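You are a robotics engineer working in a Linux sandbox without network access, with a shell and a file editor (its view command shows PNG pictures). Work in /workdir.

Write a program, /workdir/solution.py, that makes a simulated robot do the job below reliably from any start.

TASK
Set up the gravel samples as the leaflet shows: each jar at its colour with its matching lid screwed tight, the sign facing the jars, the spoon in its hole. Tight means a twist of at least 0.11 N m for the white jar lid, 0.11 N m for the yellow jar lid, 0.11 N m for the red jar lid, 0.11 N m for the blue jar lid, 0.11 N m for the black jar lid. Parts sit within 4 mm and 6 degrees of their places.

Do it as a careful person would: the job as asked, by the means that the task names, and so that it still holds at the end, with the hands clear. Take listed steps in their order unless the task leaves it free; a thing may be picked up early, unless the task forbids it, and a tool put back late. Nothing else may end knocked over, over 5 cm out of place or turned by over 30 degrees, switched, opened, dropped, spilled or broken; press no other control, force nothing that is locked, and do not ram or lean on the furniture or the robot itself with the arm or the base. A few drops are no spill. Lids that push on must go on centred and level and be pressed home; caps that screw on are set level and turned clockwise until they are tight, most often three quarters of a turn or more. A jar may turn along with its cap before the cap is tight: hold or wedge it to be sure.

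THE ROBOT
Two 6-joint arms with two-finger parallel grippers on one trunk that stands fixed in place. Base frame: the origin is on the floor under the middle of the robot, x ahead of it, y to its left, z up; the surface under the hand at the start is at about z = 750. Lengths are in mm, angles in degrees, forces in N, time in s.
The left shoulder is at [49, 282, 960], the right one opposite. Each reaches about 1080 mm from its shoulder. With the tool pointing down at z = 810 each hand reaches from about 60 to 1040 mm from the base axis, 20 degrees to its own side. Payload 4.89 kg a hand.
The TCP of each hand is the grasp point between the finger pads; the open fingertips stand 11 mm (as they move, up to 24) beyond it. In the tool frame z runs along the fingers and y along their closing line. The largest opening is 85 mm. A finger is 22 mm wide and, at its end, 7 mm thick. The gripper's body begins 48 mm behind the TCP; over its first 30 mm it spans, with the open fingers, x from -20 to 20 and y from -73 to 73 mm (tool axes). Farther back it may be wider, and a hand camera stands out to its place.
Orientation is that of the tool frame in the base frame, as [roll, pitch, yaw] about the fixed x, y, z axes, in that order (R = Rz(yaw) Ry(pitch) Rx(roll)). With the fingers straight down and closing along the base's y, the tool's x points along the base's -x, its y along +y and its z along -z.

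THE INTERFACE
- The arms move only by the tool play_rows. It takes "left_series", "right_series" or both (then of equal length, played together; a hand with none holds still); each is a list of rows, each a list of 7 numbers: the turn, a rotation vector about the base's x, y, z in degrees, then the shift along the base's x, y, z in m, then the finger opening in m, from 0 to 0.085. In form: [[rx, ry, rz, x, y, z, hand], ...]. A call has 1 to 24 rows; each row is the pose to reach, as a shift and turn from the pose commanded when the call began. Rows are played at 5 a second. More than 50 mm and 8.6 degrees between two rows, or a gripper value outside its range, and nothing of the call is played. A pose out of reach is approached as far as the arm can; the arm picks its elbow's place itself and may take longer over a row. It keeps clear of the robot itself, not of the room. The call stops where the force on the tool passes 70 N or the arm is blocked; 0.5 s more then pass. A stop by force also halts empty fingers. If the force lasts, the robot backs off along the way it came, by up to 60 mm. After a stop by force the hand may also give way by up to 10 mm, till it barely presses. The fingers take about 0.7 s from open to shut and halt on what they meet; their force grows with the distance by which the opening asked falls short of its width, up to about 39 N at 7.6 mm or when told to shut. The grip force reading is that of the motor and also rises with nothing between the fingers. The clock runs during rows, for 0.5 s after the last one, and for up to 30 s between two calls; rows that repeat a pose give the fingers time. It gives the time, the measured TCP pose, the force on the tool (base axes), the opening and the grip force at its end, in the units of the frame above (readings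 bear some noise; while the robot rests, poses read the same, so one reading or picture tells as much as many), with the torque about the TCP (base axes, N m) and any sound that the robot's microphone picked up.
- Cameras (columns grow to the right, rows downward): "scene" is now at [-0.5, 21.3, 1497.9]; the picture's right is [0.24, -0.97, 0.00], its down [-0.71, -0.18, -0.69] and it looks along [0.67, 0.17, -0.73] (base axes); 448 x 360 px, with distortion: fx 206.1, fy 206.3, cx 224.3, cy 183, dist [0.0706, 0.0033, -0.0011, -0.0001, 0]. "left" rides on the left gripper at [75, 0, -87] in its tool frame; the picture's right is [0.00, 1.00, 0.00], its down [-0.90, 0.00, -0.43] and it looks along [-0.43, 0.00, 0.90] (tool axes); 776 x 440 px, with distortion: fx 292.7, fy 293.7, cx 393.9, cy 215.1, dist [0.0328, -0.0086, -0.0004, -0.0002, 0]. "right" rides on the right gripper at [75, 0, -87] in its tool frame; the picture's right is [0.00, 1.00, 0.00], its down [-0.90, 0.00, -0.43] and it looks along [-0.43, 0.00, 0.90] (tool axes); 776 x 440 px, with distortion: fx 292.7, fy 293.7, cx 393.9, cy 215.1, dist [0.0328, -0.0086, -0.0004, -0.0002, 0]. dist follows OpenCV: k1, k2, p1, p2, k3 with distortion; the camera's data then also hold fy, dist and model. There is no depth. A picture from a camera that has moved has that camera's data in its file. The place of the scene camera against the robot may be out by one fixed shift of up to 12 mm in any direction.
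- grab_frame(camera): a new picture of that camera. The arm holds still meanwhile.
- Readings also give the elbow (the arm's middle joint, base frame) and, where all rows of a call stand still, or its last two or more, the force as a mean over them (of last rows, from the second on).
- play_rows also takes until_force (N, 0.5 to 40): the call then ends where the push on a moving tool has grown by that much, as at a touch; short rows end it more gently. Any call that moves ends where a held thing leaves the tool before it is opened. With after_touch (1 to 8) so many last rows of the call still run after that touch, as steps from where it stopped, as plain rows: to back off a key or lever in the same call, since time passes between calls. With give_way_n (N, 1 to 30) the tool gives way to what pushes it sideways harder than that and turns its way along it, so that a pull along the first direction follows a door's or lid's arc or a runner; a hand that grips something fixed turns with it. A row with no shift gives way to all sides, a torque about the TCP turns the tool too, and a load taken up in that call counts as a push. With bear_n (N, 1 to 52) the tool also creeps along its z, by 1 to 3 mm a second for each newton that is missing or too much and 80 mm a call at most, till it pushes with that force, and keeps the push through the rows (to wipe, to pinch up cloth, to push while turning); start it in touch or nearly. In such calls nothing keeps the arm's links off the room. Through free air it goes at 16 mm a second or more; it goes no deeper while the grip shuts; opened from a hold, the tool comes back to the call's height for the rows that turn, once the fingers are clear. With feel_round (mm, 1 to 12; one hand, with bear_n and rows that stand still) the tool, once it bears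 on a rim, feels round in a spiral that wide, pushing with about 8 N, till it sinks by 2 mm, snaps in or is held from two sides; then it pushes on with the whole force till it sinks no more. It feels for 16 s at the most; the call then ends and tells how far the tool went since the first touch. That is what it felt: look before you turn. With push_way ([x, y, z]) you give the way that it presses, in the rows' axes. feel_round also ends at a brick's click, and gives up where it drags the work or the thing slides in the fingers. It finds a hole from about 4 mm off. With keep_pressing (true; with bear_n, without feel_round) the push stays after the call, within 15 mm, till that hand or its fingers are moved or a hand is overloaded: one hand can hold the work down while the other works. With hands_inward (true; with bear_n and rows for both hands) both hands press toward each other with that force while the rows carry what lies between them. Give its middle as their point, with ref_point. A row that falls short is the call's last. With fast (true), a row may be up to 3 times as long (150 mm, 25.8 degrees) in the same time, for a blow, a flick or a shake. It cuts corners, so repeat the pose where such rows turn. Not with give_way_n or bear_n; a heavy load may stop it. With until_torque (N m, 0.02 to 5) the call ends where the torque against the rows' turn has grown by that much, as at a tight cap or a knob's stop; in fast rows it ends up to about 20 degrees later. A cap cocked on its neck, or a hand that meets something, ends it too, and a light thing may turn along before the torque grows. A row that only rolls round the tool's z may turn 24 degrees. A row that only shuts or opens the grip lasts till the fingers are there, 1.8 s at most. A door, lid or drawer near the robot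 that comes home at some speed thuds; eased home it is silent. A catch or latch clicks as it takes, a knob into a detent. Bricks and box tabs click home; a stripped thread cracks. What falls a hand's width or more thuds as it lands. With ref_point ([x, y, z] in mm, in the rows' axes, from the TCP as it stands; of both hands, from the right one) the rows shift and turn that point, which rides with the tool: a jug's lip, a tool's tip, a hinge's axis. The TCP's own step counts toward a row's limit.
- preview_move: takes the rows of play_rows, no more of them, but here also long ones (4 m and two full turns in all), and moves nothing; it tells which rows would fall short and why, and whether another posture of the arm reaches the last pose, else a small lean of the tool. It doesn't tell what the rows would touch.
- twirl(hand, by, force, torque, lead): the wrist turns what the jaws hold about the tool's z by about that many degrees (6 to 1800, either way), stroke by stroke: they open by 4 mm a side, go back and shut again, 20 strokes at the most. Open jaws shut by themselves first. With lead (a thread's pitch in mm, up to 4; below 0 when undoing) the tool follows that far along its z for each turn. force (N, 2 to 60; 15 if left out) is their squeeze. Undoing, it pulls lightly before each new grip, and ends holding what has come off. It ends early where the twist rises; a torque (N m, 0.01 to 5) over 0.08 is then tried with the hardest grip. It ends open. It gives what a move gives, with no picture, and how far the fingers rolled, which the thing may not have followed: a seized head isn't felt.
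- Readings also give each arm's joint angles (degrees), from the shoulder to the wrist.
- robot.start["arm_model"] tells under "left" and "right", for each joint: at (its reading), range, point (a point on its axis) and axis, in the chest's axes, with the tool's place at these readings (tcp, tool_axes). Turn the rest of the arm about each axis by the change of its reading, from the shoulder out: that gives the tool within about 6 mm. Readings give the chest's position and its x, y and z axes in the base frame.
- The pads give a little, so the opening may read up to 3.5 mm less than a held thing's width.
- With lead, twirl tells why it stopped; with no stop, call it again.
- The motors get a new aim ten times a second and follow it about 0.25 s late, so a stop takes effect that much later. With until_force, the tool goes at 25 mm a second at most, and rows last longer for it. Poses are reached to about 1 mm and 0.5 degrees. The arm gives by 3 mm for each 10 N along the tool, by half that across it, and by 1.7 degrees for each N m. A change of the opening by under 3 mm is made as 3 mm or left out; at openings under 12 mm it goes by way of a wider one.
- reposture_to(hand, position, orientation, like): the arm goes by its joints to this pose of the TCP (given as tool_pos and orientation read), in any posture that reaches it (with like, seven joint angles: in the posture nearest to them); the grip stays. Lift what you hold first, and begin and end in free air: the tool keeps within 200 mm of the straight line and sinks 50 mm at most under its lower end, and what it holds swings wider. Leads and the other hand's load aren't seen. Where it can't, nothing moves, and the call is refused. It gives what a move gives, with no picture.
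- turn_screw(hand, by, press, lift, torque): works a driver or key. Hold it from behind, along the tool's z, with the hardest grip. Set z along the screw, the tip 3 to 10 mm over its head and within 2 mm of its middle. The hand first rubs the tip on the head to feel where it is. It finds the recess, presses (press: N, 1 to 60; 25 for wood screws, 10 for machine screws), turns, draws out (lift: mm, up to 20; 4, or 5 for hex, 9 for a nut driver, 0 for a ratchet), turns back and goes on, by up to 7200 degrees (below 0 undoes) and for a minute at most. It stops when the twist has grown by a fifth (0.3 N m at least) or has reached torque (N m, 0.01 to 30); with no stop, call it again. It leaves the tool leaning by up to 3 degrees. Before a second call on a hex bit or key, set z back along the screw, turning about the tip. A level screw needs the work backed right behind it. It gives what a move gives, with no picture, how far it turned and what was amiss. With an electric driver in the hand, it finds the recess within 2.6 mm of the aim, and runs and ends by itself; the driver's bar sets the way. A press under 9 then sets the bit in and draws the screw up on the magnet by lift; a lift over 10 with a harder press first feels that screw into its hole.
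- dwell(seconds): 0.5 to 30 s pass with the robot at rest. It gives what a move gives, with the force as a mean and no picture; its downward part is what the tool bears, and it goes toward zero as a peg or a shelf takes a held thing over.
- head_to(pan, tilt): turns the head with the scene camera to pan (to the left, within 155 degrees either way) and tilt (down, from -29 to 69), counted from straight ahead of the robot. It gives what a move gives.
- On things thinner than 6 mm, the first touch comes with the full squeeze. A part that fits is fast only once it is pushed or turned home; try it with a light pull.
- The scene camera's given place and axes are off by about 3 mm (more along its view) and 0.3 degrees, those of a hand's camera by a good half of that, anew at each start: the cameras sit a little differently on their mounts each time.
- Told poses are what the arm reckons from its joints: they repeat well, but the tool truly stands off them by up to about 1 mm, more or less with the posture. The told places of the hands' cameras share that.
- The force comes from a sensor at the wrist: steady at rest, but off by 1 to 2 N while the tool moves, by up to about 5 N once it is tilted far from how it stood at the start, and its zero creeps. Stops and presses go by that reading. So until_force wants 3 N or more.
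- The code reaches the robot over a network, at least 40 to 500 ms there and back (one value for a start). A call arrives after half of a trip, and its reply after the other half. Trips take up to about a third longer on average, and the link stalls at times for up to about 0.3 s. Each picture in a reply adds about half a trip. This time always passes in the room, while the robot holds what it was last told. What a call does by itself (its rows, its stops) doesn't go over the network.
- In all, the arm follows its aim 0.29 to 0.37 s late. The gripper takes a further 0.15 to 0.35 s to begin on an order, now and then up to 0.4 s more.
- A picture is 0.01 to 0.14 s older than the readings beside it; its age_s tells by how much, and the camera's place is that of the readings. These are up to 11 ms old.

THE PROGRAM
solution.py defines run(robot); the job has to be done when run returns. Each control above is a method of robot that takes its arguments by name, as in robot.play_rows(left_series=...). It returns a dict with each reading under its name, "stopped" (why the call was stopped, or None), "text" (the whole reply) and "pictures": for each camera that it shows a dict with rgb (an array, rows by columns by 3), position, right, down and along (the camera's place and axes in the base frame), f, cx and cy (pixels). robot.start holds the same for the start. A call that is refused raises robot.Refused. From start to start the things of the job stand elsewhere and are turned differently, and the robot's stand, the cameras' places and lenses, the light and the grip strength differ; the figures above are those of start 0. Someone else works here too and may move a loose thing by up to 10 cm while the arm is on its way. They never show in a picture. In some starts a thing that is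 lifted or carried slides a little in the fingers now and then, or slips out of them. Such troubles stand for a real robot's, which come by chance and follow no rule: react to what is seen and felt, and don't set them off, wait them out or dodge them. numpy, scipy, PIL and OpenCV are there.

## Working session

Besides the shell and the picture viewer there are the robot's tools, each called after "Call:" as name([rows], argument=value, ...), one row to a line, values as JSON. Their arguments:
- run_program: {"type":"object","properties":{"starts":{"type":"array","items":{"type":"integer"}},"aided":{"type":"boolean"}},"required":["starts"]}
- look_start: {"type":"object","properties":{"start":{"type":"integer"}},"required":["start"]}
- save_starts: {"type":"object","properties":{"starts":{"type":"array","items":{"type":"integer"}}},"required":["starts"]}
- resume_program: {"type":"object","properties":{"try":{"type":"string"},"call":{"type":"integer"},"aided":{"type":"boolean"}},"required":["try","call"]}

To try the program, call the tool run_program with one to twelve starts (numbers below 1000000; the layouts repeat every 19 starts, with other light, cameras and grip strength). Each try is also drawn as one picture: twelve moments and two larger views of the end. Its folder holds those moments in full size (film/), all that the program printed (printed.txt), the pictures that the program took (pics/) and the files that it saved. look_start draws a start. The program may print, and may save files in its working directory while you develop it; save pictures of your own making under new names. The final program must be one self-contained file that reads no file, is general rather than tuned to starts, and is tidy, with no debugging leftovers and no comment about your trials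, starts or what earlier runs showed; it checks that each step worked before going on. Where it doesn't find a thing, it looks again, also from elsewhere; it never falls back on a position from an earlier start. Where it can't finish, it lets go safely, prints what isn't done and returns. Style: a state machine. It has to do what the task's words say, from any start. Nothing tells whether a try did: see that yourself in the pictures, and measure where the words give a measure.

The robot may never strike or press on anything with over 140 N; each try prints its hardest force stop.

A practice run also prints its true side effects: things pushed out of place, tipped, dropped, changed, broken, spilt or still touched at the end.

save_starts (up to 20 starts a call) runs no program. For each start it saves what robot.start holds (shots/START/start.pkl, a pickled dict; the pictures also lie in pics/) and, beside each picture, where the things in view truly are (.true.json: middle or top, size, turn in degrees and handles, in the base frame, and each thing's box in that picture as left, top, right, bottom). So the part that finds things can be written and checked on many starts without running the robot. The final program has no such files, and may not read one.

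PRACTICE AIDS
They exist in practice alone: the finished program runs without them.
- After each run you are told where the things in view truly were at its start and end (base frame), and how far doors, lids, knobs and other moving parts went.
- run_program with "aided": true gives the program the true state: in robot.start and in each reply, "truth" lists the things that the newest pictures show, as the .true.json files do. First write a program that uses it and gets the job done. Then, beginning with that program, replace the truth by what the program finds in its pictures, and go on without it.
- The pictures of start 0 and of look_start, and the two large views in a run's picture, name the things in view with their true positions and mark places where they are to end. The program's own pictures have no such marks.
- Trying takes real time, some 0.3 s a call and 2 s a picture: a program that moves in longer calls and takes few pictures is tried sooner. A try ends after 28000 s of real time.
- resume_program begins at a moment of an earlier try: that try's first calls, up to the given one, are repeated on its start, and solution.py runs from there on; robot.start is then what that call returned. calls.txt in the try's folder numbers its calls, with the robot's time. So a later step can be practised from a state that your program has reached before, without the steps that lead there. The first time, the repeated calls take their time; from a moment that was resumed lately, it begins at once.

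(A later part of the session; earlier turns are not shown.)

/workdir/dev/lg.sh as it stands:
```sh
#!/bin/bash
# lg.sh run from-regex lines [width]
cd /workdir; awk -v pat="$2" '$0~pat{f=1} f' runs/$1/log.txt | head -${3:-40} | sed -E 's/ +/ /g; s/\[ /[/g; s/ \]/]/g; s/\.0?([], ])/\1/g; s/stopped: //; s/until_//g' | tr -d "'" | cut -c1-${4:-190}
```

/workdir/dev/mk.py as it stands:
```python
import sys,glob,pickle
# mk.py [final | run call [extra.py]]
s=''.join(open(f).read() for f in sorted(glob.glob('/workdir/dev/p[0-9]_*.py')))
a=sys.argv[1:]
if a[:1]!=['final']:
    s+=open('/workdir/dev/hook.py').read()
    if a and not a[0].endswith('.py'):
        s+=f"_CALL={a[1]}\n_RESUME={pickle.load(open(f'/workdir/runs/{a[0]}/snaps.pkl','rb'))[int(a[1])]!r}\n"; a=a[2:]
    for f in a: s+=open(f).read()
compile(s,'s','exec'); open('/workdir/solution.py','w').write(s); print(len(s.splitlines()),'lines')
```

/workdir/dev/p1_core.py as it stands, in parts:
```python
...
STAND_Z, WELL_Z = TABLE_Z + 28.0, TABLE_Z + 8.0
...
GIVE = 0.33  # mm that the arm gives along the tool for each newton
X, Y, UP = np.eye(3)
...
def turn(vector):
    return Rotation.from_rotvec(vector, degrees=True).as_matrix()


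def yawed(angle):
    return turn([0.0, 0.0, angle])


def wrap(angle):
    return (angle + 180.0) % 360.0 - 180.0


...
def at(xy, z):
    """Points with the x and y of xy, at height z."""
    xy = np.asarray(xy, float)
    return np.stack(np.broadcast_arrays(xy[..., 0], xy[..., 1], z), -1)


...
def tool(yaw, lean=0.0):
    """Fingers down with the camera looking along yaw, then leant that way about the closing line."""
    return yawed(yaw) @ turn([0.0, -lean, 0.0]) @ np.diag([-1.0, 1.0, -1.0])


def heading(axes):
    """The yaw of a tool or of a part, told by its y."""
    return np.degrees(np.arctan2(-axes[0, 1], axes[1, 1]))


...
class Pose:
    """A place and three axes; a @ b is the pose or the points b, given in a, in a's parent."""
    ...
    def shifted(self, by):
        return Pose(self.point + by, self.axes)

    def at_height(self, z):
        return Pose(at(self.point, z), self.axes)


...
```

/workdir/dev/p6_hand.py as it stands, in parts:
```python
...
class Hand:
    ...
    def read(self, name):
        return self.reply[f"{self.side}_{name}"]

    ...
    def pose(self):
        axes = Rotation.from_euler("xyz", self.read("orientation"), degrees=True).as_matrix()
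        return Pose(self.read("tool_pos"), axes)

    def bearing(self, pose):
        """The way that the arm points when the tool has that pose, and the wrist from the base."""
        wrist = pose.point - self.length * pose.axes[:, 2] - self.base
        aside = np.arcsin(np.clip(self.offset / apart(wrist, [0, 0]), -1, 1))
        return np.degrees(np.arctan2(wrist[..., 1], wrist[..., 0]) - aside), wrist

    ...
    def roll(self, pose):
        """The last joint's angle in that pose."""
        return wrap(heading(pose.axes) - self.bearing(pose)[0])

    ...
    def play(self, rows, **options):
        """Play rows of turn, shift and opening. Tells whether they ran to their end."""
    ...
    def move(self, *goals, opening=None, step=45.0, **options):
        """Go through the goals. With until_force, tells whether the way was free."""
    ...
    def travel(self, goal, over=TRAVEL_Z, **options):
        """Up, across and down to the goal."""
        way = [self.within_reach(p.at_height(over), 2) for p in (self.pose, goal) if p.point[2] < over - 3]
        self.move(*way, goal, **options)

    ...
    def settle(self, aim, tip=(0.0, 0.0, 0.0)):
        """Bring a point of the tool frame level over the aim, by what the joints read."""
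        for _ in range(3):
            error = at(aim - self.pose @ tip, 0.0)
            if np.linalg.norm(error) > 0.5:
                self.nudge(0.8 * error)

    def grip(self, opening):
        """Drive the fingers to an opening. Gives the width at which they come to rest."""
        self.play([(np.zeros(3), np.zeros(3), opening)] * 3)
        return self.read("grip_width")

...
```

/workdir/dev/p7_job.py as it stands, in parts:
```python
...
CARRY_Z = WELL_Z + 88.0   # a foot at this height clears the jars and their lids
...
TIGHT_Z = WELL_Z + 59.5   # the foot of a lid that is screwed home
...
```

```bash
cd /workdir; grep -n "bear_n" runs/013_start4/log.txt | sed -E 's/ +/ /g' | awk '{print}' | sed -E 's/.*bear_n.: ([0-9.]+).*> (\[[^]]*\]).* F (\[[^]]*\]) M (\[[^]]*\]) w ([0-9.]+ [0-9.]+).*/\1 \2 \3 \4 \5/' | head -50
```

```text
12.0 [759.3 188.9 846.5] [-2. -1.1 10.4] [-0.08, 0.07, 0.05] 40.8 28.7
12.0 [759.5 189.2 840.6] [-0.4 0.3 9.9] [0.02, 0.15, 0.07] 40.5 27.9
12.0 [759.4 188.8 840.8] [-2.3 -1. 11.7] [-0.1, 0.12, 0.03] 40.8 27.7
12.0 [759.7 189. 841.3] [ 0.9 0.6 11.3] [0.1, 0.09, 0.06] 40.8 29.8
24.0 [760.2 188.7 838.2] [-0.1 -0.9 17.7] [-0.02, 0.07, 0.05] 40.5 27.9
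28.0 [760.7 189.6 834.1] [ 1. 1.5 18.9] [-0.06, 0.07, 0.06] 40.5 27.3
32.0 [760.2 189. 830.3] [ 0.5 1.1 15.5] [0.0, 0.12, 0.12] 40.5 27.4
36.0 [760.7 189.2 834.1] [ 0.1 -0.3 22.2] [0.07, 0.11, 0.17] 40.0 28.7
40.0 [760.8 188.9 828.5] [ 1.7 -0.1 21.8] [-0.05, 0.02, 0.16] 40.0 26.2
42.0 [760. 188.9 825.8] [ 1.3 1. 17.1] [-0.04, 0.07, 0.14] 40.5 28.9
42.0 [760.9 189. 830.8] [ 2.5 -0.6 21.8] [-0.04, 0.05, 0.11] 40.5 26.3
42.0 [760.1 189. 824.2] [ 0.2 0.7 16.1] [0.01, 0.15, 0.12] 40.5 26.9
42.0 [760.4 188.8 831.3] [ 0. 1. 23.4] [-0.03, 0.11, 0.17] 40.0 25.8
42.0 [760.3 189.3 820.1] [ 1.1 -0.8 24.3] [0.02, 0.15, 0.15] 40.0 25.7
12.0 [759.7 188.9 846.2] [-0.4 0.5 11.8] [-0.03, 0.17, 0.11] 40.8 28.3
12.0 [760.2 188.9 840.8] [-0.1 -0.6 13.1] [-0.05, -0.01, 0.13] 40.8 29.1
12.0 [759.8 189.2 840.9] [-0.5 -0.7 11.4] [-0.02, 0.07, 0.11] 40.8 28.2
12.0 [760.3 189.1 840.8] [ 0. -1.2 11. ] [0.02, 0.06, 0.09] 40.8 27.6
24.0 [760.7 188.8 833.1] [ 1.1 -0.5 18. ] [-0.05, 0.05, 0.17] 40.5 27.7
28.0 [760.5 189.2 828.6] [ 2. 0.1 17.1] [-0.03, 0.11, 0.13] 40.5 27.6
32.0 [760.9 188.9 828.9] [ 0.3 -0.7 24.5] [0.03, 0.16, 0.2] 40.0 26.0
12.0 [759.7 140.8 845.2] [1.5 0.2 9.9] [-0.04, 0.04, 0.01] 40.5 28.2
12.0 [759.9 140.6 840.2] [ 1.6 -0.5 11.8] [-0.01, 0.11, 0.0] 40.5 26.4
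12.0 [760.2 140.7 840. ] [ 1.7 -0.5 10.3] [0.01, 0.03, 0.01] 40.8 27.6
12.0 [760.2 140.8 840. ] [ 1.2 -0.4 11.3] [-0.07, -0.03, 0.01] 40.8 28.8
24.0 [760.1 140.7 838.7] [-1.2 -2.9 21.6] [-0.07, 0.15, 0.01] 40.5 26.2
28.0 [760.4 140.8 830.5] [ 0.5 -1.8 16.9] [-0.03, 0.05, 0.03] 40.8 27.6
32.0 [760.5 140.9 835.9] [-1.5 -2.6 23.9] [-0.02, 0.04, 0.15] 40.0 27.8
12.0 [759.8 91.9 845.7] [-1.8 1. 11.1] [-0.03, 0.08, 0.01] 40.8 29.2
12.0 [759.4 91.1 840. ] [-2.6 -1.1 12.5] [-0.07, 0.13, 0.0] 40.8 29.1
12.0 [759.6 91.2 841. ] [-1.3 -1.2 10.9] [-0.01, 0.12, 0.0] 40.0 26.2
12.0 [760. 91.5 839.7] [-2.8 -2. 11.9] [-0.01, 0.1, 0.0] 40.8 28.3
24.0 [760.5 92. 838.8] [-4.2 -2.7 21.2] [-0.04, 0.04, 0.02] 40.0 27.1
28.0 [760.7 92.2 830.6] [-1.3 0.2 16. ] [0.06, 0.08, 0.01] 40.5 25.9
32.0 [760.7 92.5 830.7] [-1.9 0.1 16.6] [0.02, 0.04, 0.12] 40.8 28.4
36.0 [761.4 92.9 832. ] [ 0.4 0.7 21. ] [-0.01, 0.0, 0.15] 40.5 28.1
12.0 [759.6 43.7 845.2] [-2.2 -1.2 11.3] [0.0, 0.12, 0.02] 40.8 29.4
12.0 [760.4 43.6 840.8] [-2.5 -1.2 10.8] [0.12, 0.07, 0.03] 40.5 27.9
12.0 [760.6 43.4 840.7] [ 1. -0.3 10.4] [-0.02, 0.1, 0.01] 40.5 27.2
12.0 [760.8 43.4 839.8] [ 0.2 -0.7 12.3] [-0.01, 0.01, 0.02] 40.8 28.3
24.0 [761.2 43.8 840.1] [-1.9 0.3 22.7] [-0.05, 0.11, 0.02] 40.0 28.0
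28.0 [761.3 44. 830.2] [ 0.1 0.9 16.1] [0.0, 0.05, 0.03] 40.5 26.2
32.0 [761. 43.3 830.3] [-0.7 0.7 15.9] [-0.04, -0.06, 0.09] 40.8 27.9
36.0 [761.4 44.6 829.8] [-1.2 3. 18.3] [0.02, 0.01, 0.1] 40.5 26.1
40.0 [761.3 44.1 828. ] [-1.6 0.6 20.9] [0.04, 0.02, 0.13] 40.0 25.3
42.0 [760.9 44. 825. ] [-0.6 1. 15.8] [0.02, 0.06, 0.06] 40.5 28.2
42.0 [761.1 44.4 831.3] [-2.7 2. 23.3] [0.06, 0.05, 0.16] 40.5 26.2
12.0 [760.4 -3.4 845.7] [-2.6 1.2 10.6] [0.01, 0.02, 0.03] 40.5 27.3
12.0 [760.3 -3.7 840.2] [-3.1 0.1 10.7] [0.07, 0.14, 0.0] 40.5 29.4
12.0 [760.8 -3.8 839.8] [-1.9 -0.7 8.6] [0.0, -0.1, 0.01] 40.8 27.6
```

```bash
cd /workdir; cat > dev/x2.py <<'E'
def _FIRST(j, log):
    h=j.hands['right']; w=j.hands['left']; part=j.part; O=np.zeros(3)
    def tr(tag):
        t={x['name']:x for x in j.robot.grab_frame(camera='left')['truth']}; a,b,s=t['white gravel jar'],t['white jar lid'],t['wooden sample stand']
        print(tag,'jar',a['yaw'],a.get('tilt',0),'rel',wrap(b['yaw']-a['yaw']),b['centre'],s['centre'][:2],s['yaw'],'z',h.pose.point[2],round(heading(h.pose.axes)),h.read('force'),h.read('moment'),bool(h.reply['stopped']))
    start=Pose(at(part.aim, TIGHT_Z + 29), tool(j.stand[2] + 180+40))
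    if abs(h.roll(start)-40)>90: start=Pose(start.point,tool(j.stand[2]+40))
    h.travel(start.shifted(25 * UP), over=CARRY_Z + 40, opening=54.0); h.settle(start.point); h.move(h.pose.at_height(start.point[2]),step=4.); h.grip(30.)
    turns = np.outer(np.linspace(0.25, 1, 4), 80 * UP); tr('start')
    def back():
        lift = GIVE * max(h.read("force")[2], 0.0) * UP; again = lift + (TIGHT_Z + 22 - h.pose.point[2]) * UP
        b=turns*wrap(heading(start.axes)-heading(h.pose.axes))/80
        h.play([(O, lift, 30), (O, lift, 49.0), *((t, lift, 49.0) for t in b),(b[-1], again, 49.0), (b[-1], again, 30)])
    for k in range(6):
        h.play([(-t, O, 30) for t in turns], bear_n=7, until_torque=0.25); tr(k); back()
    d=yawed(j.stand[2])@Y; pivot=at(part.aim,WELL_Z+10); ax=np.cross(UP,d)
    for k,al in enumerate((5,7,8,9)):
        p=h.pose.point
        rows=[(a*ax, turn(a*ax)@(p-pivot)+pivot-p, 30) for a in (al/3,2*al/3,al,al)]
        h.play(rows); tr(f'tilt {al}')
        z=h.pose.axes[:,2]
        for q in range(2):
            h.play([(z*a,O,30) for a in np.linspace(8,40,5)], bear_n=6, until_torque=0.3); tr(' turn')
        h.play([(-r[0],-r[1],30) for r in rows]); back()
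    return lambda: None
E
python3 dev/mk.py 013_start0 192 dev/x2.py
```

```text
1401 lines
```

Call:
resume_program(try="013_start0", call=192, aided=true)

```text
start 0: the program ran to its end; ended at 436 s after 55 calls; force stops 0; side effects: sample lid white is still touched; picture: runs/014_start0/film.png
truly, at the start (base frame, mm): wooden sample stand middle [695.0, 45.0, 764.0], turned -4.0 degrees; white gravel jar middle [728.0, 270.0, 789.0], turned -85.0 degrees; yellow gravel jar middle [592.0, 394.0, 789.0], turned -85.0 degrees; red gravel jar middle [660.0, 332.0, 789.0], turned -85.0 degrees; blue gravel jar middle [605.0, 258.0, 789.0], turned -85.0 degrees; black gravel jar middle [715.0, 405.0, 789.0], turned -85.0 degrees; gravel sign middle [751.0, -150.0, 816.0], turned -90.0 degrees; green sample spoon middle [745.0, -252.0, 806.0], turned -90.0 degrees; white jar lid middle [602.0, -170.0, 761.0], turned -90.0 degrees; yellow jar lid middle [602.0, -238.0, 761.0], turned -90.0 degrees; red jar lid middle [670.0, -205.0, 761.0], turned -90.0 degrees; blue jar lid middle [670.0, -130.0, 761.0], turned -90.0 degrees; black jar lid middle [602.0, -102.0, 761.0], turned -90.0 degrees; lid tray middle [670.0, -170.0, 760.0], turned -90.0 degrees; tare key middle [844.0, -315.0, 777.0], slid to -0.0 (shut 0.0, open 2.0); on/off key middle [853.0, -287.0, 777.0], slid to -0.0 (shut 0.0, open 2.0)
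truly, at the end (base frame, mm): wooden sample stand middle [670.0, 80.0, 764.0], turned -87.0 degrees; white gravel jar middle [658.0, 175.0, 793.0], turned -9.0 degrees; yellow gravel jar middle [662.0, 126.0, 793.0], turned -96.0 degrees; red gravel jar middle [665.0, 80.0, 793.0], turned -87.0 degrees; blue gravel jar middle [668.0, 31.0, 793.0], turned -90.0 degrees; black gravel jar middle [670.0, -17.0, 793.0], turned -94.0 degrees; gravel sign middle [751.0, -150.0, 816.0], turned -90.0 degrees; green sample spoon middle [745.0, -252.0, 806.0], turned -90.0 degrees; white jar lid middle [657.0, 174.0, 825.0], turned -72.0 degrees; yellow jar lid middle [602.0, -238.0, 761.0], turned -90.0 degrees; red jar lid middle [670.0, -205.0, 761.0], turned -90.0 degrees; blue jar lid middle [670.0, -130.0, 761.0], turned -90.0 degrees; black jar lid middle [602.0, -102.0, 761.0], turned -90.0 degrees; jar tray middle [660.0, 332.0, 756.0], turned -85.0 degrees; gravel sample leaflet middle [960.0, 205.0, 883.0], turned -90.0 degrees; lid tray middle [670.0, -170.0, 760.0], turned -90.0 degrees
truly, parts that move: tare key slides from 0 (shut) to 2 (open) mm: -0 at the start, -0 to -0 on the way, -0 at the end; on/off key slides from 0 (shut) to 2 (open) mm: -0 at the start, -0 to -0 on the way, -0 at the end
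start jar -86.0 0 rel 99.0 [658.0, 175.0, 829.0] [671.0, 80.0] -87.0 z 847.2 133 [1.2, 0.5, 0.7] [-0.01, 0.1, 0.01] False
0 jar -90.0 0 rel 22.0 [658.0, 175.0, 829.0] [670.0, 80.0] -87.0 z 846.5 53 [0.6, 0.0, 5.3] [-0.07, 0.21, 0.05] False
1 jar -93.0 1 rel -55.0 [658.0, 175.0, 828.0] [670.0, 80.0] -87.0 z 837.0 53 [1.9, 0.7, 7.3] [0.04, 0.12, 0.03] False
2 jar -99.0 1 rel -129.0 [658.0, 175.0, 827.0] [670.0, 80.0] -87.0 z 837.6 53 [1.6, -0.3, 6.9] [-0.02, 0.14, 0.02] False
3 jar -101.0 0 rel 153.0 [658.0, 175.0, 827.0] [670.0, 80.0] -87.0 z 837.4 53 [1.8, 0.0, 6.8] [-0.04, 0.11, 0.04] False
4 jar -102.0 0 rel 74.0 [658.0, 175.0, 826.0] [670.0, 80.0] -87.0 z 837.8 53 [1.6, -0.1, 6.5] [-0.04, 0.13, 0.04] False
5 jar -110.0 0 rel 2.0 [658.0, 175.0, 825.0] [670.0, 80.0] -87.0 z 838.1 53 [1.1, 0.4, 6.5] [-0.07, 0.03, 0.01] False
tilt 5 jar -110.0 5 rel 2.0 [664.0, 175.0, 827.0] [670.0, 80.0] -87.0 z 838.8 133 [0.9, 0.6, 2.3] [0.13, -0.07, -0.01] False
 turn jar -110.0 5 rel -38.0 [664.0, 175.0, 826.0] [670.0, 80.0] -87.0 z 838.3 93 [1.7, 1.0, 4.7] [0.0, -0.11, 0.04] False
 turn jar -128.0 4 rel -60.0 [662.0, 175.0, 826.0] [670.0, 80.0] -87.0 z 837.9 53 [1.1, 1.4, 5.2] [0.1, -0.01, 0.03] False
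tilt 7 jar -128.0 6 rel -60.0 [664.0, 176.0, 826.0] [670.0, 80.0] -87.0 z 839.8 133 [1.4, -1.2, 3.7] [0.06, 0.08, 0.0] False
 turn jar -168.0 6 rel -60.0 [664.0, 177.0, 826.0] [670.0, 80.0] -87.0 z 839.6 93 [0.4, 1.0, 5.3] [0.18, 0.04, 0.03] False
 turn jar 152.0 5 rel -60.0 [664.0, 177.0, 826.0] [670.0, 80.0] -87.0 z 839.5 53 [-0.2, 1.2, 5.4] [0.25, -0.01, 0.02] False
tilt 8 jar 150.0 7 rel -60.0 [666.0, 174.0, 826.0] [670.0, 80.0] -87.0 z 840.7 133 [0.8, -0.2, 3.8] [0.08, -0.01, -0.02] False
 turn jar 110.0 7 rel -60.0 [665.0, 175.0, 826.0] [670.0, 80.0] -87.0 z 840.5 93 [1.5, 2.0, 6.1] [0.24, -0.03, 0.04] False
 turn jar 70.0 5 rel -60.0 [664.0, 175.0, 826.0] [670.0, 80.0] -87.0 z 840.0 53 [-0.1, 1.2, 5.4] [0.15, 0.13, 0.02] False
tilt 9 jar 69.0 8 rel -61.0 [667.0, 175.0, 827.0] [670.0, 80.0] -87.0 z 840.1 133 [0.1, -1.5, 4.1] [0.0, 0.04, -0.02] False
 turn jar 31.0 8 rel -63.0 [667.0, 175.0, 827.0] [670.0, 80.0] -87.0 z 839.8 94 [1.5, 1.7, 6.2] [0.26, 0.07, 0.0] False
 turn jar -9.0 6 rel -63.0 [665.0, 175.0, 826.0] [670.0, 80.0] -87.0 z 839.6 53 [0.5, 1.4, 4.9] [0.19, 0.14, 0.01] False
t 435.7 calls 247 cpu 1
```

```bash
cd /workdir; cat > dev/x3.py <<'E'
def _FIRST(j, log):
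    h=j.hands['right']; w=j.hands['left']; part=j.part; O=np.zeros(3)
    def tr(tag):
        t={x['name']:x for x in j.robot.grab_frame(camera='left')['truth']}; a,b,s=t['white gravel jar'],t['white jar lid'],t['wooden sample stand']
        print(tag,'jar',a['yaw'],a.get('tilt',0),'rel',wrap(b['yaw']-a['yaw']),b['centre'],'z',h.pose.point,round(heading(h.pose.axes)),h.read('force'),h.read('moment')[2],h.read('grip_width'),bool(h.reply['stopped']))
    G=22.
    start=Pose(at(part.aim, 868), tool(0)); start=Pose(start.point,tool(h.bearing(start)[0]+140))
    h.travel(start, over=CARRY_Z + 40, opening=G); h.settle(start.point); h.move(h.pose.at_height(850),step=2.,until_force=4); tr('touch')
    for k in range(2):
        h.play([(-a*UP, O, G) for a in np.linspace(20,240,12)], bear_n=15, until_torque=0.25); tr(k)
        lift=(GIVE*h.read('force')[2]+4)*UP
        h.play([(O,lift,G),*((a*UP,lift,G) for a in np.linspace(20,240,12))]); h.settle(start.point);h.move(h.pose.at_height(848),step=2.,until_force=4); tr('touch')
    for f in (15,15,20,25,30,35,40,45,45):
        h.play([(O,O,G)]*2+[(-a*UP, O, G) for a in np.linspace(6,30,5)], bear_n=f, until_torque=0.4); tr(f)
    return lambda: None
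E
python3 dev/mk.py 013_start0 192 dev/x3.py
```

```text
1391 lines
```

Call:
resume_program(try="013_start0", call=192, aided=true)

```text
start 0: the program ran to its end; ended at 401 s after 34 calls; force stops 0; side effects: sample lid white is still touched; picture: runs/015_start0/film.png
truly, at the start (base frame, mm): wooden sample stand middle [695.0, 45.0, 764.0], turned -4.0 degrees; white gravel jar middle [728.0, 270.0, 789.0], turned -85.0 degrees; yellow gravel jar middle [592.0, 394.0, 789.0], turned -85.0 degrees; red gravel jar middle [660.0, 332.0, 789.0], turned -85.0 degrees; blue gravel jar middle [605.0, 258.0, 789.0], turned -85.0 degrees; black gravel jar middle [715.0, 405.0, 789.0], turned -85.0 degrees; gravel sign middle [751.0, -150.0, 816.0], turned -90.0 degrees; green sample spoon middle [745.0, -252.0, 806.0], turned -90.0 degrees; white jar lid middle [602.0, -170.0, 761.0], turned -90.0 degrees; yellow jar lid middle [602.0, -238.0, 761.0], turned -90.0 degrees; red jar lid middle [670.0, -205.0, 761.0], turned -90.0 degrees; blue jar lid middle [670.0, -130.0, 761.0], turned -90.0 degrees; black jar lid middle [602.0, -102.0, 761.0], turned -90.0 degrees; lid tray middle [670.0, -170.0, 760.0], turned -90.0 degrees; tare key middle [844.0, -315.0, 777.0], slid to -0.0 (shut 0.0, open 2.0); on/off key middle [853.0, -287.0, 777.0], slid to -0.0 (shut 0.0, open 2.0)
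truly, at the end (base frame, mm): wooden sample stand middle [671.0, 81.0, 764.0], turned -87.0 degrees; white gravel jar middle [660.0, 177.0, 793.0], turned -104.0 degrees; yellow gravel jar middle [663.0, 127.0, 793.0], turned -97.0 degrees; red gravel jar middle [665.0, 80.0, 793.0], turned -87.0 degrees; blue gravel jar middle [668.0, 32.0, 793.0], turned -90.0 degrees; black gravel jar middle [670.0, -17.0, 793.0], turned -94.0 degrees; gravel sign middle [751.0, -150.0, 816.0], turned -90.0 degrees; green sample spoon middle [745.0, -252.0, 806.0], turned -90.0 degrees; white jar lid middle [660.0, 177.0, 824.0], turned 175.0 degrees; yellow jar lid middle [602.0, -238.0, 761.0], turned -90.0 degrees; red jar lid middle [670.0, -205.0, 761.0], turned -90.0 degrees; blue jar lid middle [670.0, -130.0, 761.0], turned -90.0 degrees; black jar lid middle [602.0, -102.0, 761.0], turned -90.0 degrees; jar tray middle [660.0, 332.0, 756.0], turned -85.0 degrees; gravel sample leaflet middle [960.0, 205.0, 883.0], turned -90.0 degrees; lid tray middle [670.0, -170.0, 760.0], turned -90.0 degrees
truly, parts that move: tare key slides from 0 (shut) to 2 (open) mm: -0 at the start, -0 to -0 on the way, -0 at the end; on/off key slides from 0 (shut) to 2 (open) mm: -0 at the start, -0 to -0 on the way, -0 at the end
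touch jar -86.0 0 rel 99.0 [659.0, 175.0, 829.0] z [658.6 175.8 860.5] 176 [-0.1, 0.0, 1.0] 0.01 22.4 True
0 jar -89.0 0 rel -138.0 [659.0, 176.0, 827.0] z [658.6 175.5 858. ] -64 [0.5, -0.6, 15.0] 0.06 22.8 False
touch jar -88.0 0 rel -138.0 [659.0, 176.0, 827.0] z [657.6 175.8 858.5] 176 [0.4, -0.1, 0.7] 0.02 22.4 True
1 jar -90.0 0 rel -15.0 [659.0, 176.0, 825.0] z [659.2 175.4 856.1] -64 [0.6, -0.6, 13.5] 0.05 22.4 False
touch jar -49.0 0 rel 121.0 [659.0, 177.0, 826.0] z [658.2 175.5 857.7] 176 [0.7, 0.3, 1.6] 0.03 22.8 True
15 jar -50.0 0 rel 92.0 [660.0, 177.0, 826.0] z [658.8 176.8 856.7] 146 [-1.7, -0.8, 14.4] 0.02 22.4 False
15 jar -50.0 0 rel 62.0 [660.0, 177.0, 826.0] z [658.5 177.2 856.5] 116 [-1.7, 0.3, 14.1] 0.03 22.4 False
20 jar -50.0 0 rel 32.0 [660.0, 177.0, 826.0] z [658.8 177.9 856.2] 86 [-2.1, 1.1, 19.2] 0.03 22.8 False
25 jar -50.0 0 rel 2.0 [661.0, 177.0, 825.0] z [658.8 178.8 856.2] 56 [-1.9, 1.7, 25.8] 0.02 19.6 False
30 jar -51.0 0 rel -27.0 [661.0, 177.0, 825.0] z [659.8 179.5 856. ] 26 [0.4, 2.0, 29.7] 0.03 19.6 False
35 jar -51.0 0 rel -57.0 [660.0, 177.0, 825.0] z [660.5 178.9 855.7] -4 [1.7, 2.2, 34.1] 0.05 19.6 False
40 jar -56.0 0 rel -81.0 [660.0, 176.0, 824.0] z [661.5 178.3 855.5] -34 [2.2, -0.9, 40.7] 0.15 19.6 False
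45 jar -86.0 0 rel -81.0 [659.0, 177.0, 824.0] z [661.4 178.2 855.4] -64 [-0.2, -2.0, 46.1] 0.16 19.6 False
45 jar -104.0 0 rel -81.0 [660.0, 177.0, 824.0] z [661.3 177.6 855. ] -94 [-1.2, -2.5, 44.1] 0.29 19.6 False
t 400.6 calls 226 cpu 1
```

```bash
cd /workdir; cat runs/015_start0/log.txt | sed -E 's/ +/ /g; s/right joints allow a turn about the tool.s z of: \[[^]]*\]//' | cut -c1-330
```

```text
 193 t353.4 r 18r [ -26.3 -13.7 113.6 29.1 56.3 -141.4 22. ] > [658.6 175.6 868.3] [179.8 0.1 -4.1] F [ 0. 0.6 -0.4] M [-0.08, 0.01, -0.02] w 22.4 0.0 
 194 t355.5 r 10r [ 0. 0. 0. 0. 0. -18.3 22. ] {'until_force': 4} > [658.6 175.8 860.5] [179.8 0.1 -4.2] F [-0.1 0. 1. ] M [0.0, 0.05, 0.01] w 22.4 0.1  stopped in row 7 (right hand): TOUCH; the commanded pose now lies on the row's line, as far along as the tool got
 196 t359.1 r 12r [ -0. -0. -240. 0. 0. 0. 22.] {'bear_n': 15, 'until_torque': 0.25} > [658.6 175.5 858. ] [179.6 0.2 115.8] F [ 0.5 -0.6 15. ] M [-0.08, 0.1, 0.06] w 22.8 0.5 
 198 t362.8 r 13r [ 0. 0. 240. 0. 0. 8.9 22. ] > [658.6 176.2 859.8] [-179.9 0.2 -4. ] F [ 0.1 -0.2 -0.7] M [0.04, 0.06, 0.02] w 22.4 0.1 
 199 t363.9 r 2r [ 0. 0. 0. -0.3 -0.5 0. 22. ] > [658. 175.8 859.5] [-179.9 0.2 -4. ] F [ 0.6 0.2 -0.3] M [-0.01, 0.11, 0.01] w 22.4 0.1 
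 200 t365.3 r 6r [ 0. 0. 0. 0. 0. -11.5 22. ] {'until_force': 4} > [657.6 175.8 858.5] [-179.9 0.2 -4.1] F [ 0.4 -0.1 0.7] M [0.0, 0.09, 0.02] w 22.4 0.3  stopped in row 3 (right hand): TOUCH; the commanded pose now lies on the row's line, as far along as the tool got
 202 t368.8 r 12r [ -0. -0. -240. 0. 0. 0. 22.] {'bear_n': 15, 'until_torque': 0.25} > [659.2 175.4 856.1] [179.7 0.1 115.8] F [ 0.6 -0.6 13.5] M [-0.12, 0.11, 0.05] w 22.4 0.0 
 204 t372.4 r 13r [ 0. 0. 240. 0. 0. 8.5 22. ] > [657.9 174.7 857.7] [-179.8 0. -3.9] F [1.8 0.1 2.7] M [0.0, 0.14, -0.01] w 22.4 0.1 
 205 t373.6 r 2r [ 0. 0. 0. 0.3 0.7 0. 22. ] > [657.9 175.1 857.7] [-179.9 0. -3.9] F [ 1.5 -1. 2.9] M [-0.05, 0.13, 0.02] w 22.4 0.6 
 206 t374.9 r 2r [ 0. 0. 0. 0.3 0.3 0. 22. ] > [658.4 175.9 857.8] [-179.9 0.1 -3.9] F [ 0.1 -1.2 2.9] M [-0.09, 0.15, 0.0] w 22.8 0.7 
 207 t376.1 r 5r [ 0. 0. 0. 0. 0. -9.8 22. ] {'until_force': 4} > [658.2 175.5 857.7] [-179.9 0. -3.8] F [0.7 0.3 1.6] M [-0.05, 0.14, 0.03] w 22.8 1.1  stopped in row 3 (right hand): TOUCH; the commanded pose now lies on the row's line, as far along as the tool got
 209 t379.3 r 7r [ -0. -0. -30. 0. 0. 0. 22.] {'bear_n': 15, 'until_torque': 0.4} > [658.8 176.8 856.7] [-180. -0.1 -34.2] F [-1.7 -0.8 14.4] M [-0.15, 0.27, 0.02] w 22.4 0.6 
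 211 t381.8 r 7r [ -0. -0. -30. 0. 0. 0. 22.] {'bear_n': 15, 'until_torque': 0.4} > [658.5 177.2 856.5] [-179.8 0.2 -64.1] F [-1.7 0.3 14.1] M [-0.03, 0.25, 0.03] w 22.4 0.3 
 213 t384.3 r 7r [ -0. -0. -30. 0. 0. 0. 22.] {'bear_n': 20, 'until_torque': 0.4} > [658.8 177.9 856.2] [-180. 0.5 -94.1] F [-2.1 1.1 19.2] M [0.06, 0.31, 0.03] w 22.8 1.6 
 215 t386.8 r 7r [ -0. -0. -30. 0. 0. 0. 22.] {'bear_n': 25, 'until_torque': 0.4} > [658.8 178.8 856.2] [-180. 0.6 -124.1] F [-1.9 1.7 25.8] M [0.01, 0.21, 0.02] w 19.6 5.1 
 217 t389.2 r 7r [ -0. -0. -30. 0. 0. 0. 22.] {'bear_n': 30, 'until_torque': 0.4} > [659.8 179.5 856. ] [ 179.9 0.7 -154.1] F [ 0.4 2. 29.7] M [0.01, 0.18, 0.03] w 19.6 4.8 
 219 t391.7 r 7r [ -0. -0. -30. 0. 0. 0. 22.] {'bear_n': 35, 'until_torque': 0.4} > [660.5 178.9 855.7] [179.5 0.9 175.8] F [ 1.7 2.2 34.1] M [-0.02, 0.18, 0.05] w 19.6 5.0 
 221 t394.1 r 7r [ -0. -0. -30. 0. 0. 0. 22.] {'bear_n': 40, 'until_torque': 0.4} > [661.5 178.3 855.5] [179.1 0.3 146.3] F [ 2.2 -0.9 40.7] M [-0.24, 0.18, 0.15] w 19.6 5.2 
 223 t397.3 r 7r [ -0. -0. -30. 0. 0. 0. 22.] {'bear_n': 45, 'until_torque': 0.4} > [661.4 178.2 855.4] [179.2 0.1 116.4] F [-0.2 -2. 46.1] M [-0.17, 0.34, 0.16] w 19.6 6.1 
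 225 t400.6 r 7r [ -0. -0. -30. 0. 0. 0. 22.] {'bear_n': 45, 'until_torque': 0.4} > [661.3 177.6 855. ] [179. -0.5 86.5] F [-1.2 -2.5 44.1] M [-0.18, 0.13, 0.29] w 19.6 5.1 
```

View /workdir/runs/015_start0/film.png

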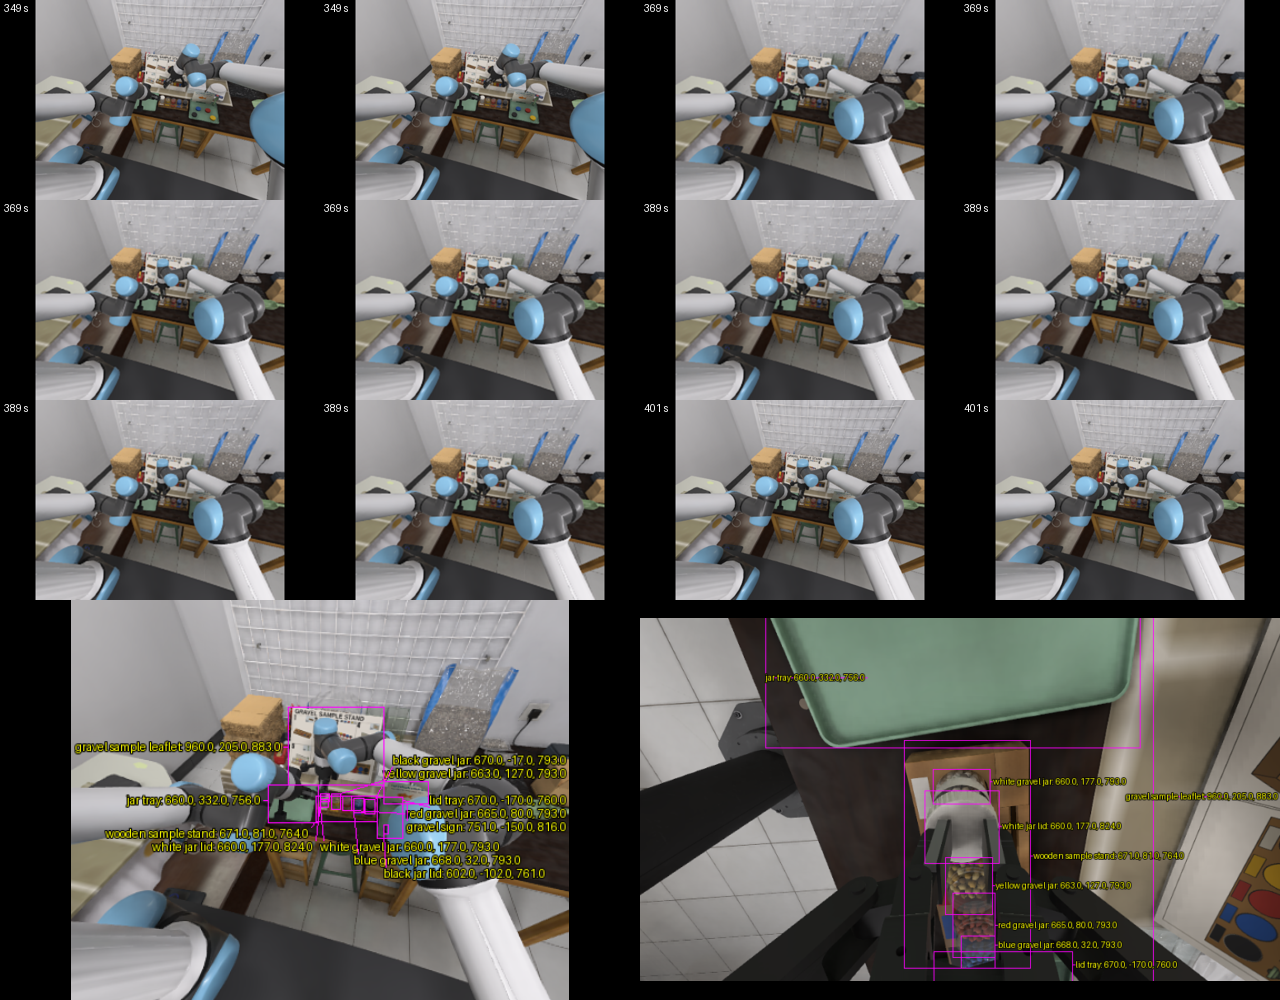

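```bash
cd /workdir; sed -i "s/txt = \[x for x in r\['text'\].split('\\\\n') if not x.startswith(('left_', 'right_', 'time', 'chest', 'head'))\]/txt = [x for x in r['text'].split('\\\\n') if not x.startswith(('left_', 'right_', 'time', 'chest', 'head', 'left joints allow', 'right joints allow'))]/" dev/hook.py; grep -n "txt = " dev/hook.py; sed -i 's#| sed -E #| sed -E "s/(left|right) joints allow a turn about the tool.s z of: \\[[^]]*\\]//" | sed -E #' dev/lg.sh; dev/lg.sh 013_start4 '== arrange' 40 200; grep -n "MOVED\|!!" runs/013_start4/log.txt runs/013_start0/log.txt | cut -c1-200
```

```text
25:                    txt = [x for x in r['text'].split('\n') if not x.startswith(('left_', 'right_', 'time', 'chest', 'head', 'left joints allow', 'right joints allow'))]
== arrange call 12 t22.4
 13 t32.7 l 20r [0.2 -0.1 -150.2 349.5 -308.7 -65.4 80] > [889.3 110.8 938.7] [179.9 0 29.5] F [0.1 0.3 0.5] M [-0.05, 0.04, 0] w 80.4 0 
 14 look left
 STAND met 0.81 [888.8 107.4 119.4] err [1.8 -1.6 -0.6]
 MOVED wooden sample stand [887, 109, 764] -> [937, 141, 764] 120 -> 125 tilt 0
 15 t34.6 l 5r [0.1 0 -0.1 4.8 -0.5 -131.7 80] > [894.3 110.2 806.7] [179.9 0 29.6] F [-0.1 -0.8 0.3] M [0.11, 0.01, 0] w 80.4 0 
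 MOVED wooden sample stand [937, 141, 764] -> [951, 149, 764] 125 -> 126 tilt 0
 16 t36.7 l 7r [0.1 0 -0.2 -0.2 0.1 -25.7 80] {force: 5} > [894.6 110.2 781] [179.9 0 29.1] F [0.4 -0.1 0.5] M [0.02, 0.07, 0.03] w 80.4 0 
 17 t38.4 l 3r [0 0 0 0 0 0 45] > [894.5 110.1 780.6] [-179.6 -0.1 29.1] F [-0.2 0.4 0.4] M [-0.05, -0.02, 0.01] w 45.2 0 
!! Trouble the fingers didnt get hold of it
== recover call 17 t38.4
 18 t40.5 l 7r [0 0 0 0 0 137.4 45] > [893.8 110.7 918.7] [-179.6 -0.1 29.1] F [0.1 0.1 0.2] M [-0.02, 0.03, 0] w 45.2 0.2 
 19 t45.2 l 20r [0 -0.6 150.9 -353.7 309.4 84.3 85] > [540.5 420.2 1002.9] [179.9 0.3 -179.7] F [0.3 -0.1 0.1] M [0.03, 0.05, 0] w 85.2 0 
 20 t46.3 r 2r [0 0 0 0 0 1 85] > [540.3 -419.8 1004.6] [179.7 0.3 -180] F [0.2 0.2 -0.3] M [-0.07, 0.01, 0] w 85.2 0 
 21 t47.4 r 2r [-0.3 0.3 -0 -0.4 -0.1 -1.6 85] > [540.5 -419.9 1003.4] [179.8 -0.3 -180] F [-0.2 -0.3 0.1] M [0.03, -0.03, -0.01] w 85.2 0 
== survey call 21 t47.4
 22 t49.5 l 7r [-0 -19.7 -0.3 49.6 -190.1 127.1 85] > [590.4 229.6 1129.4] [179.9 19.8 179.7] F [-1.4 0.4 1.1] M [-0.06, -0.11, -0.01] w 85.2 0 
 23 look left
 STAND met 0.90 [948 146.3 125.6] err [-3 -2.7 -0.4]
 24 t53.8 l 10r [8.6 18.5 -49.2 310.3 190.8 -134 85] > [900.4 420.7 995.9] [179.9 0 130] F [-0.1 0.1 0.4] M [-0.03, 0, -0.01] w 85.2 0 
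 25 look left
 26 t57.1 l 10r [-0.1 0 50 -360.3 -0.6 7.1 85] > [539.9 420 1002.7] [180 0 180] F [0.4 0.4 -0.1] M [-0.06, 0.07, 0] w 85.2 0.1 
 27 t59.2 r 7r [-0.2 -20.3 -0 49.4 190 126.6 85] > [589.7 -230 1129.5] [-179.5 20 179.8] F [-1.1 -1.1 -0.3] M [0.13, -0.17, 0.05] w 85.2 0 
 28 look right
 STAND met 0.88 [947.9 148 125.9] err [-3.1 -1 -0.1]
 29 t62.3 r 4r [0.5 0.1 15.4 -79.8 70.1 0.5 85] > [509.1 -159.8 1130.2] [179.7 20.3 -164.8] F [-0.5 -0.5 -0.4] M [0.05, -0.09, 0.02] w 85.2 0 
 30 look right
 STAND met 0.87 [945.8 146.8 125.9] err [-5.2 -2.2 -0.1]
 31 t65.7 r 6r [-0.4 0.2 14.7 140.8 -140.1 -0.2 85] > [650.9 -300.5 1129.2] [179.9 19.6 -150.3] F [-0.9 -0.4 -1.2] M [0.06, -0.17, -0.01] w 85.2 0.1 
 32 look right
 STAND met 0.87 [947.6 145.8 125.9] err [-3.4 -3.2 -0.1]
 33 t69.3 r 7r [-0 -0.4 -44.7 -181 -19.4 0.8 85] > [469.3 -319.7 1130.6] [-179.9 20.3 165] F [-0.5 -0.5 -0.1] M [0.05, -0.08, 0.04] w 85.2 0 
 34 look right
 STAND met 0.87 [947.2 148.3 125.8] err [-3.8 -0.7 -0.2]
 35 t73.8 r 11r [-6.3 20.5 64.3 381.6 152.6 -135.2 85] > [851.3 -167.3 994.9] [180 -0.3 -129.7] F [0.3 -0.3 0] M [0.02, 0.02, -0.02] w 85.2 0.1 
 36 look right
 37 t76.9 r 7r [0.3 -0.1 39.7 -95.5 223.8 54.5 85] > [755.1 56.9 1049.6] [179.9 0.2 -90.1] F [-0.4 0 0.3] M [-0.01, -0.05, 0.02] w 85.2 0 
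 38 look right
 39 t80.3 r 13r [-0.2 0.1 -89.9 -215.2 -476.8 -46.6 85] > [539.7 -419.9 1003.6] [179.9 0 179.9] F [-0.5 0.3 0.1] M [-0.05, -0.07, -0.01] w 85.2 0 
== arrange call 39 t80.3
runs/013_start4/log.txt:20:   MOVED wooden sample stand [887.0, 109.0, 764.0] -> [937.0, 141.0, 764.0] 120.0 -> 125.0 tilt 0
runs/013_start4/log.txt:22:   MOVED wooden sample stand [937.0, 141.0, 764.0] -> [951.0, 149.0, 764.0] 125.0 -> 126.0 tilt 0
runs/013_start4/log.txt:25:!!  Trouble the fingers didn't get hold of it
runs/013_start4/log.txt:62:   MOVED wooden sample stand [951.0, 148.0, 764.0] -> [951.0, 149.0, 794.0] 126.0 -> 126.0 tilt 1
runs/013_start4/log.txt:64:   MOVED wooden sample stand [951.0, 149.0, 794.0] -> [766.0, 95.0, 795.0] 126.0 -> 38.0 tilt 1
runs/013_start4/log.txt:66:   MOVED wooden sample stand [766.0, 95.0, 795.0] -> [765.0, 92.0, 795.0] 38.0 -> -90.0 tilt 1
runs/013_start4/log.txt:68:   MOVED wooden sample stand [765.0, 92.0, 795.0] -> [766.0, 92.0, 764.0] -90.0 -> -90.0 tilt 0
runs/013_start4/log.txt:275:!!  Trouble it isn't between the fingers
runs/013_start4/log.txt:387:!!  Trouble the fingers slid off it
runs/013_start4/log.txt:491:!!  Trouble the right hand falls short of its aim
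runs/013_start4/log.txt:562:!!  Trouble the right hand falls short of its aim
runs/013_start4/log.txt:710:!!  Trouble the fingers slid off it
runs/013_start4/log.txt:772:   MOVED green sample spoon [941.0, -238.0, 806.0] -> [938.0, -238.0, 806.0] -89.0 -> -90.0 tilt 0
runs/013_start4/log.txt:773:   MOVED lid tray [865.0, -156.0, 760.0] -> [862.0, -156.0, 760.0] -89.0 -> -90.0 tilt 0
runs/013_start4/log.txt:820:   MOVED black jar lid [760.0, -5.0, 825.0] -> [756.0, -5.0, 826.0] 37.0 -> 36.0 tilt 4
runs/013_start4/log.txt:822:   MOVED black gravel jar [758.0, -5.0, 794.0] -> [761.0, -5.0, 793.0] 77.0 -> 76.0 tilt 0
runs/013_start4/log.txt:823:   MOVED black jar lid [756.0, -5.0, 826.0] -> [761.0, -5.0, 825.0] 36.0 -> 36.0 tilt 0
runs/013_start0/log.txt:23:   MOVED wooden sample stand [696.0, 45.0, 764.0] -> [696.0, 44.0, 794.0] -4.0 -> -4.0 tilt 0
runs/013_start0/log.txt:25:   MOVED wooden sample stand [696.0, 44.0, 794.0] -> [670.0, 81.0, 795.0] -4.0 -> -87.0 tilt 0
runs/013_start0/log.txt:27:   MOVED wooden sample stand [670.0, 81.0, 795.0] -> [670.0, 81.0, 764.0] -87.0 -> -87.0 tilt 0
runs/013_start0/log.txt:209:!!  Trouble the left hand was stopped: stopped in row 5 (left hand): the held thing left the tool; the commanded pose is now the measured one
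runs/013_start0/log.txt:346:!!  Trouble the fingers slid off it
runs/013_start0/log.txt:456:!!  Trouble the fingers slid off it
runs/013_start0/log.txt:492:!!  Trouble the fingers slid off it
runs/013_start0/log.txt:498:!!  Trouble the right hand falls short of its aim
runs/013_start0/log.txt:536:!!  Trouble the fingers slid off it
runs/013_start0/log.txt:542:!!  Trouble the right hand falls short of its aim
runs/013_start0/log.txt:554:!!  Trouble too many tries
```

```bash
cd /workdir; dev/lg.sh 013_start4 '== locate white jar' 30 200;  dev/lg.sh 013_start4 '== release yellow lid' 8 400
```

```text
== locate white jar call 157 t301.0
== hunt white jar call 157 t301.0
 158 t304.7 l 15r [-11.8 -12.4 94.1 67.4 266.6 103.5 85] > [827.2 405.5 1001.3] [-179.7 14.9 -175] F [-0.8 0.2 0.6] M [-0.03, -0.07, 0.01] w 85.2 0.2 
 159 look left
 160 t307.5 l 10r [8.2 13.6 -69.5 77 24.1 13.4 85] > [904.2 429.4 1014.6] [-180 0.2 115.1] F [-0.2 -0.2 0.3] M [0.04, -0.01, 0.02] w 85.2 0.1 
 161 look left
== locate white jar call 161 t307.5
 162 t310.6 l 11r [-3.9 -4.6 49.4 67.7 -93.8 -156.6 62] > [971.9 335.7 858.2] [179.8 6 164.5] F [0 -0.1 0.5] M [0.02, 0.02, 0.02] w 62.4 0 
 163 look left
 FIT white jar 5 met 0.59 [978.5 336.8 789] d [-3.2 0.4 0] [-0 -0 0] err [9.5 -4.2 0] tilt 0
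== grasp white jar call 163 t310.6
 164 t314.5 l 13r [-3.7 -4.9 -40 6.6 1.1 -0.2 62] > [978.8 337.1 858] [179.9 11.7 124.4] F [0.3 0 1.2] M [0.03, 0.08, 0] w 62.4 0 
 165 t317.2 l 10r [-0.3 -0.1 0.1 -0.3 -0.3 -45 62] {force: 5} > [978.4 336.7 813.2] [-179.9 12.2 124.4] F [0.5 0 1.1] M [0.03, 0.09, 0.01] w 62.4 0.1 
 166 look left
 FIT white jar 1 met 0.18 [978.2 336.8 789] d [0 -0.4 -0] [-0 -0 0] err [9.2 -4.2 0] tilt 0
!! Trouble it isnt between the fingers
== recover white jar call 166 t317.2
 167 t318.5 r 2r [-0.1 -0 0.1 -23.4 -5 16.8 85] > [554.6 143.6 1025.8] [179.9 40 -167.9] F [-1.5 0 -0.6] M [-0.01, -0.23, -0.04] w 85.2 0 
 168 t320.4 l 6r [0 0 0 0 0 104.8 62] > [978.3 336.7 917.5] [-179.9 12.2 124.4] F [0.6 0.2 1.1] M [0, 0.13, -0.02] w 62.4 0 
== hunt white jar call 168 t320.4
 169 t322.3 l 6r [-1.7 -2.3 35.6 -146.3 105.5 83.6 85] > [832.3 441.9 1001.6] [180 15 160.2] F [0.1 0.1 1.2] M [-0.01, 0.08, 0] w 85.2 0.1 
 170 look left
 171 t325.1 l 10r [13.1 9.2 -69.8 79.6 -10.6 13.1 85] > [911.7 431.7 1014.6] [180 -0.1 89.9] F [0.1 0.3 0.2] M [-0.03, 0.02, 0.01] w 85.2 0 
 172 look left
== locate white jar call 172 t325.1
 173 t327.9 l 9r [-11.7 -3.6 34.5 62.7 -98.6 -156.6 62] > [974.5 332.5 858] [-179.8 12.1 124.7] F [0.8 -0.1 1.1] M [0.05, 0.14, -0.01] w 62.4 0 
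 174 look left
 FIT white jar 5 met 0.68 [972.7 333.9 789] d [-4.8 -0.1 -0] [0 -0 -0] err [3.7 -7.1 -0] tilt 0
== grasp white jar call 174 t327.9
 175 t331.6 l 13r [3.8 5 39.8 -1.8 1.4 -0 62] > [972.5 334.2 857.7] [-179.9 6.2 164.4] F [0.4 -0.1 1] M [0.03, 0.08, 0.03] w 62.4 0 
== release yellow lid call 287 t559.4
 288 t561.2 r 3r [0 0 0 0 0 0 53.6] > [761 139 848.4] [-179.9 1.9 -70.2] F [0.1 -0.1 0.5] M [-0.01, 0, -0.01] w 54.1 0.1 
 289 t563.4 r 7r [0 0 0 0 0 80 53.6] > [761.3 138.3 927.9] [-179.9 1.9 -70.2] F [0.1 0.2 0.2] M [-0.05, -0.01, -0.02] w 54.1 0 
== check yellow lid call 289 t563.4
 290 look left
 STAND met 1.00 [765.1 90.5 -90.5] err [-0.9 -2.5 -0.5]
 FIT yellow lid 2 met 0.96 [759.5 139 828.8] d [-0.5 0 4.6] [0 -0 -0] err [-0.5 -3 -0.2] tilt 0
 291 t565.9 r 8r [23.7 -2 -49.1 -33 -53.8 81.6 85] > [727.9 84.5 1010.2] [179.6 24.8 -120.1] F [0.1 0.5 0] M [-0.08, -0.01, -0.02] w 84.8 0 
```

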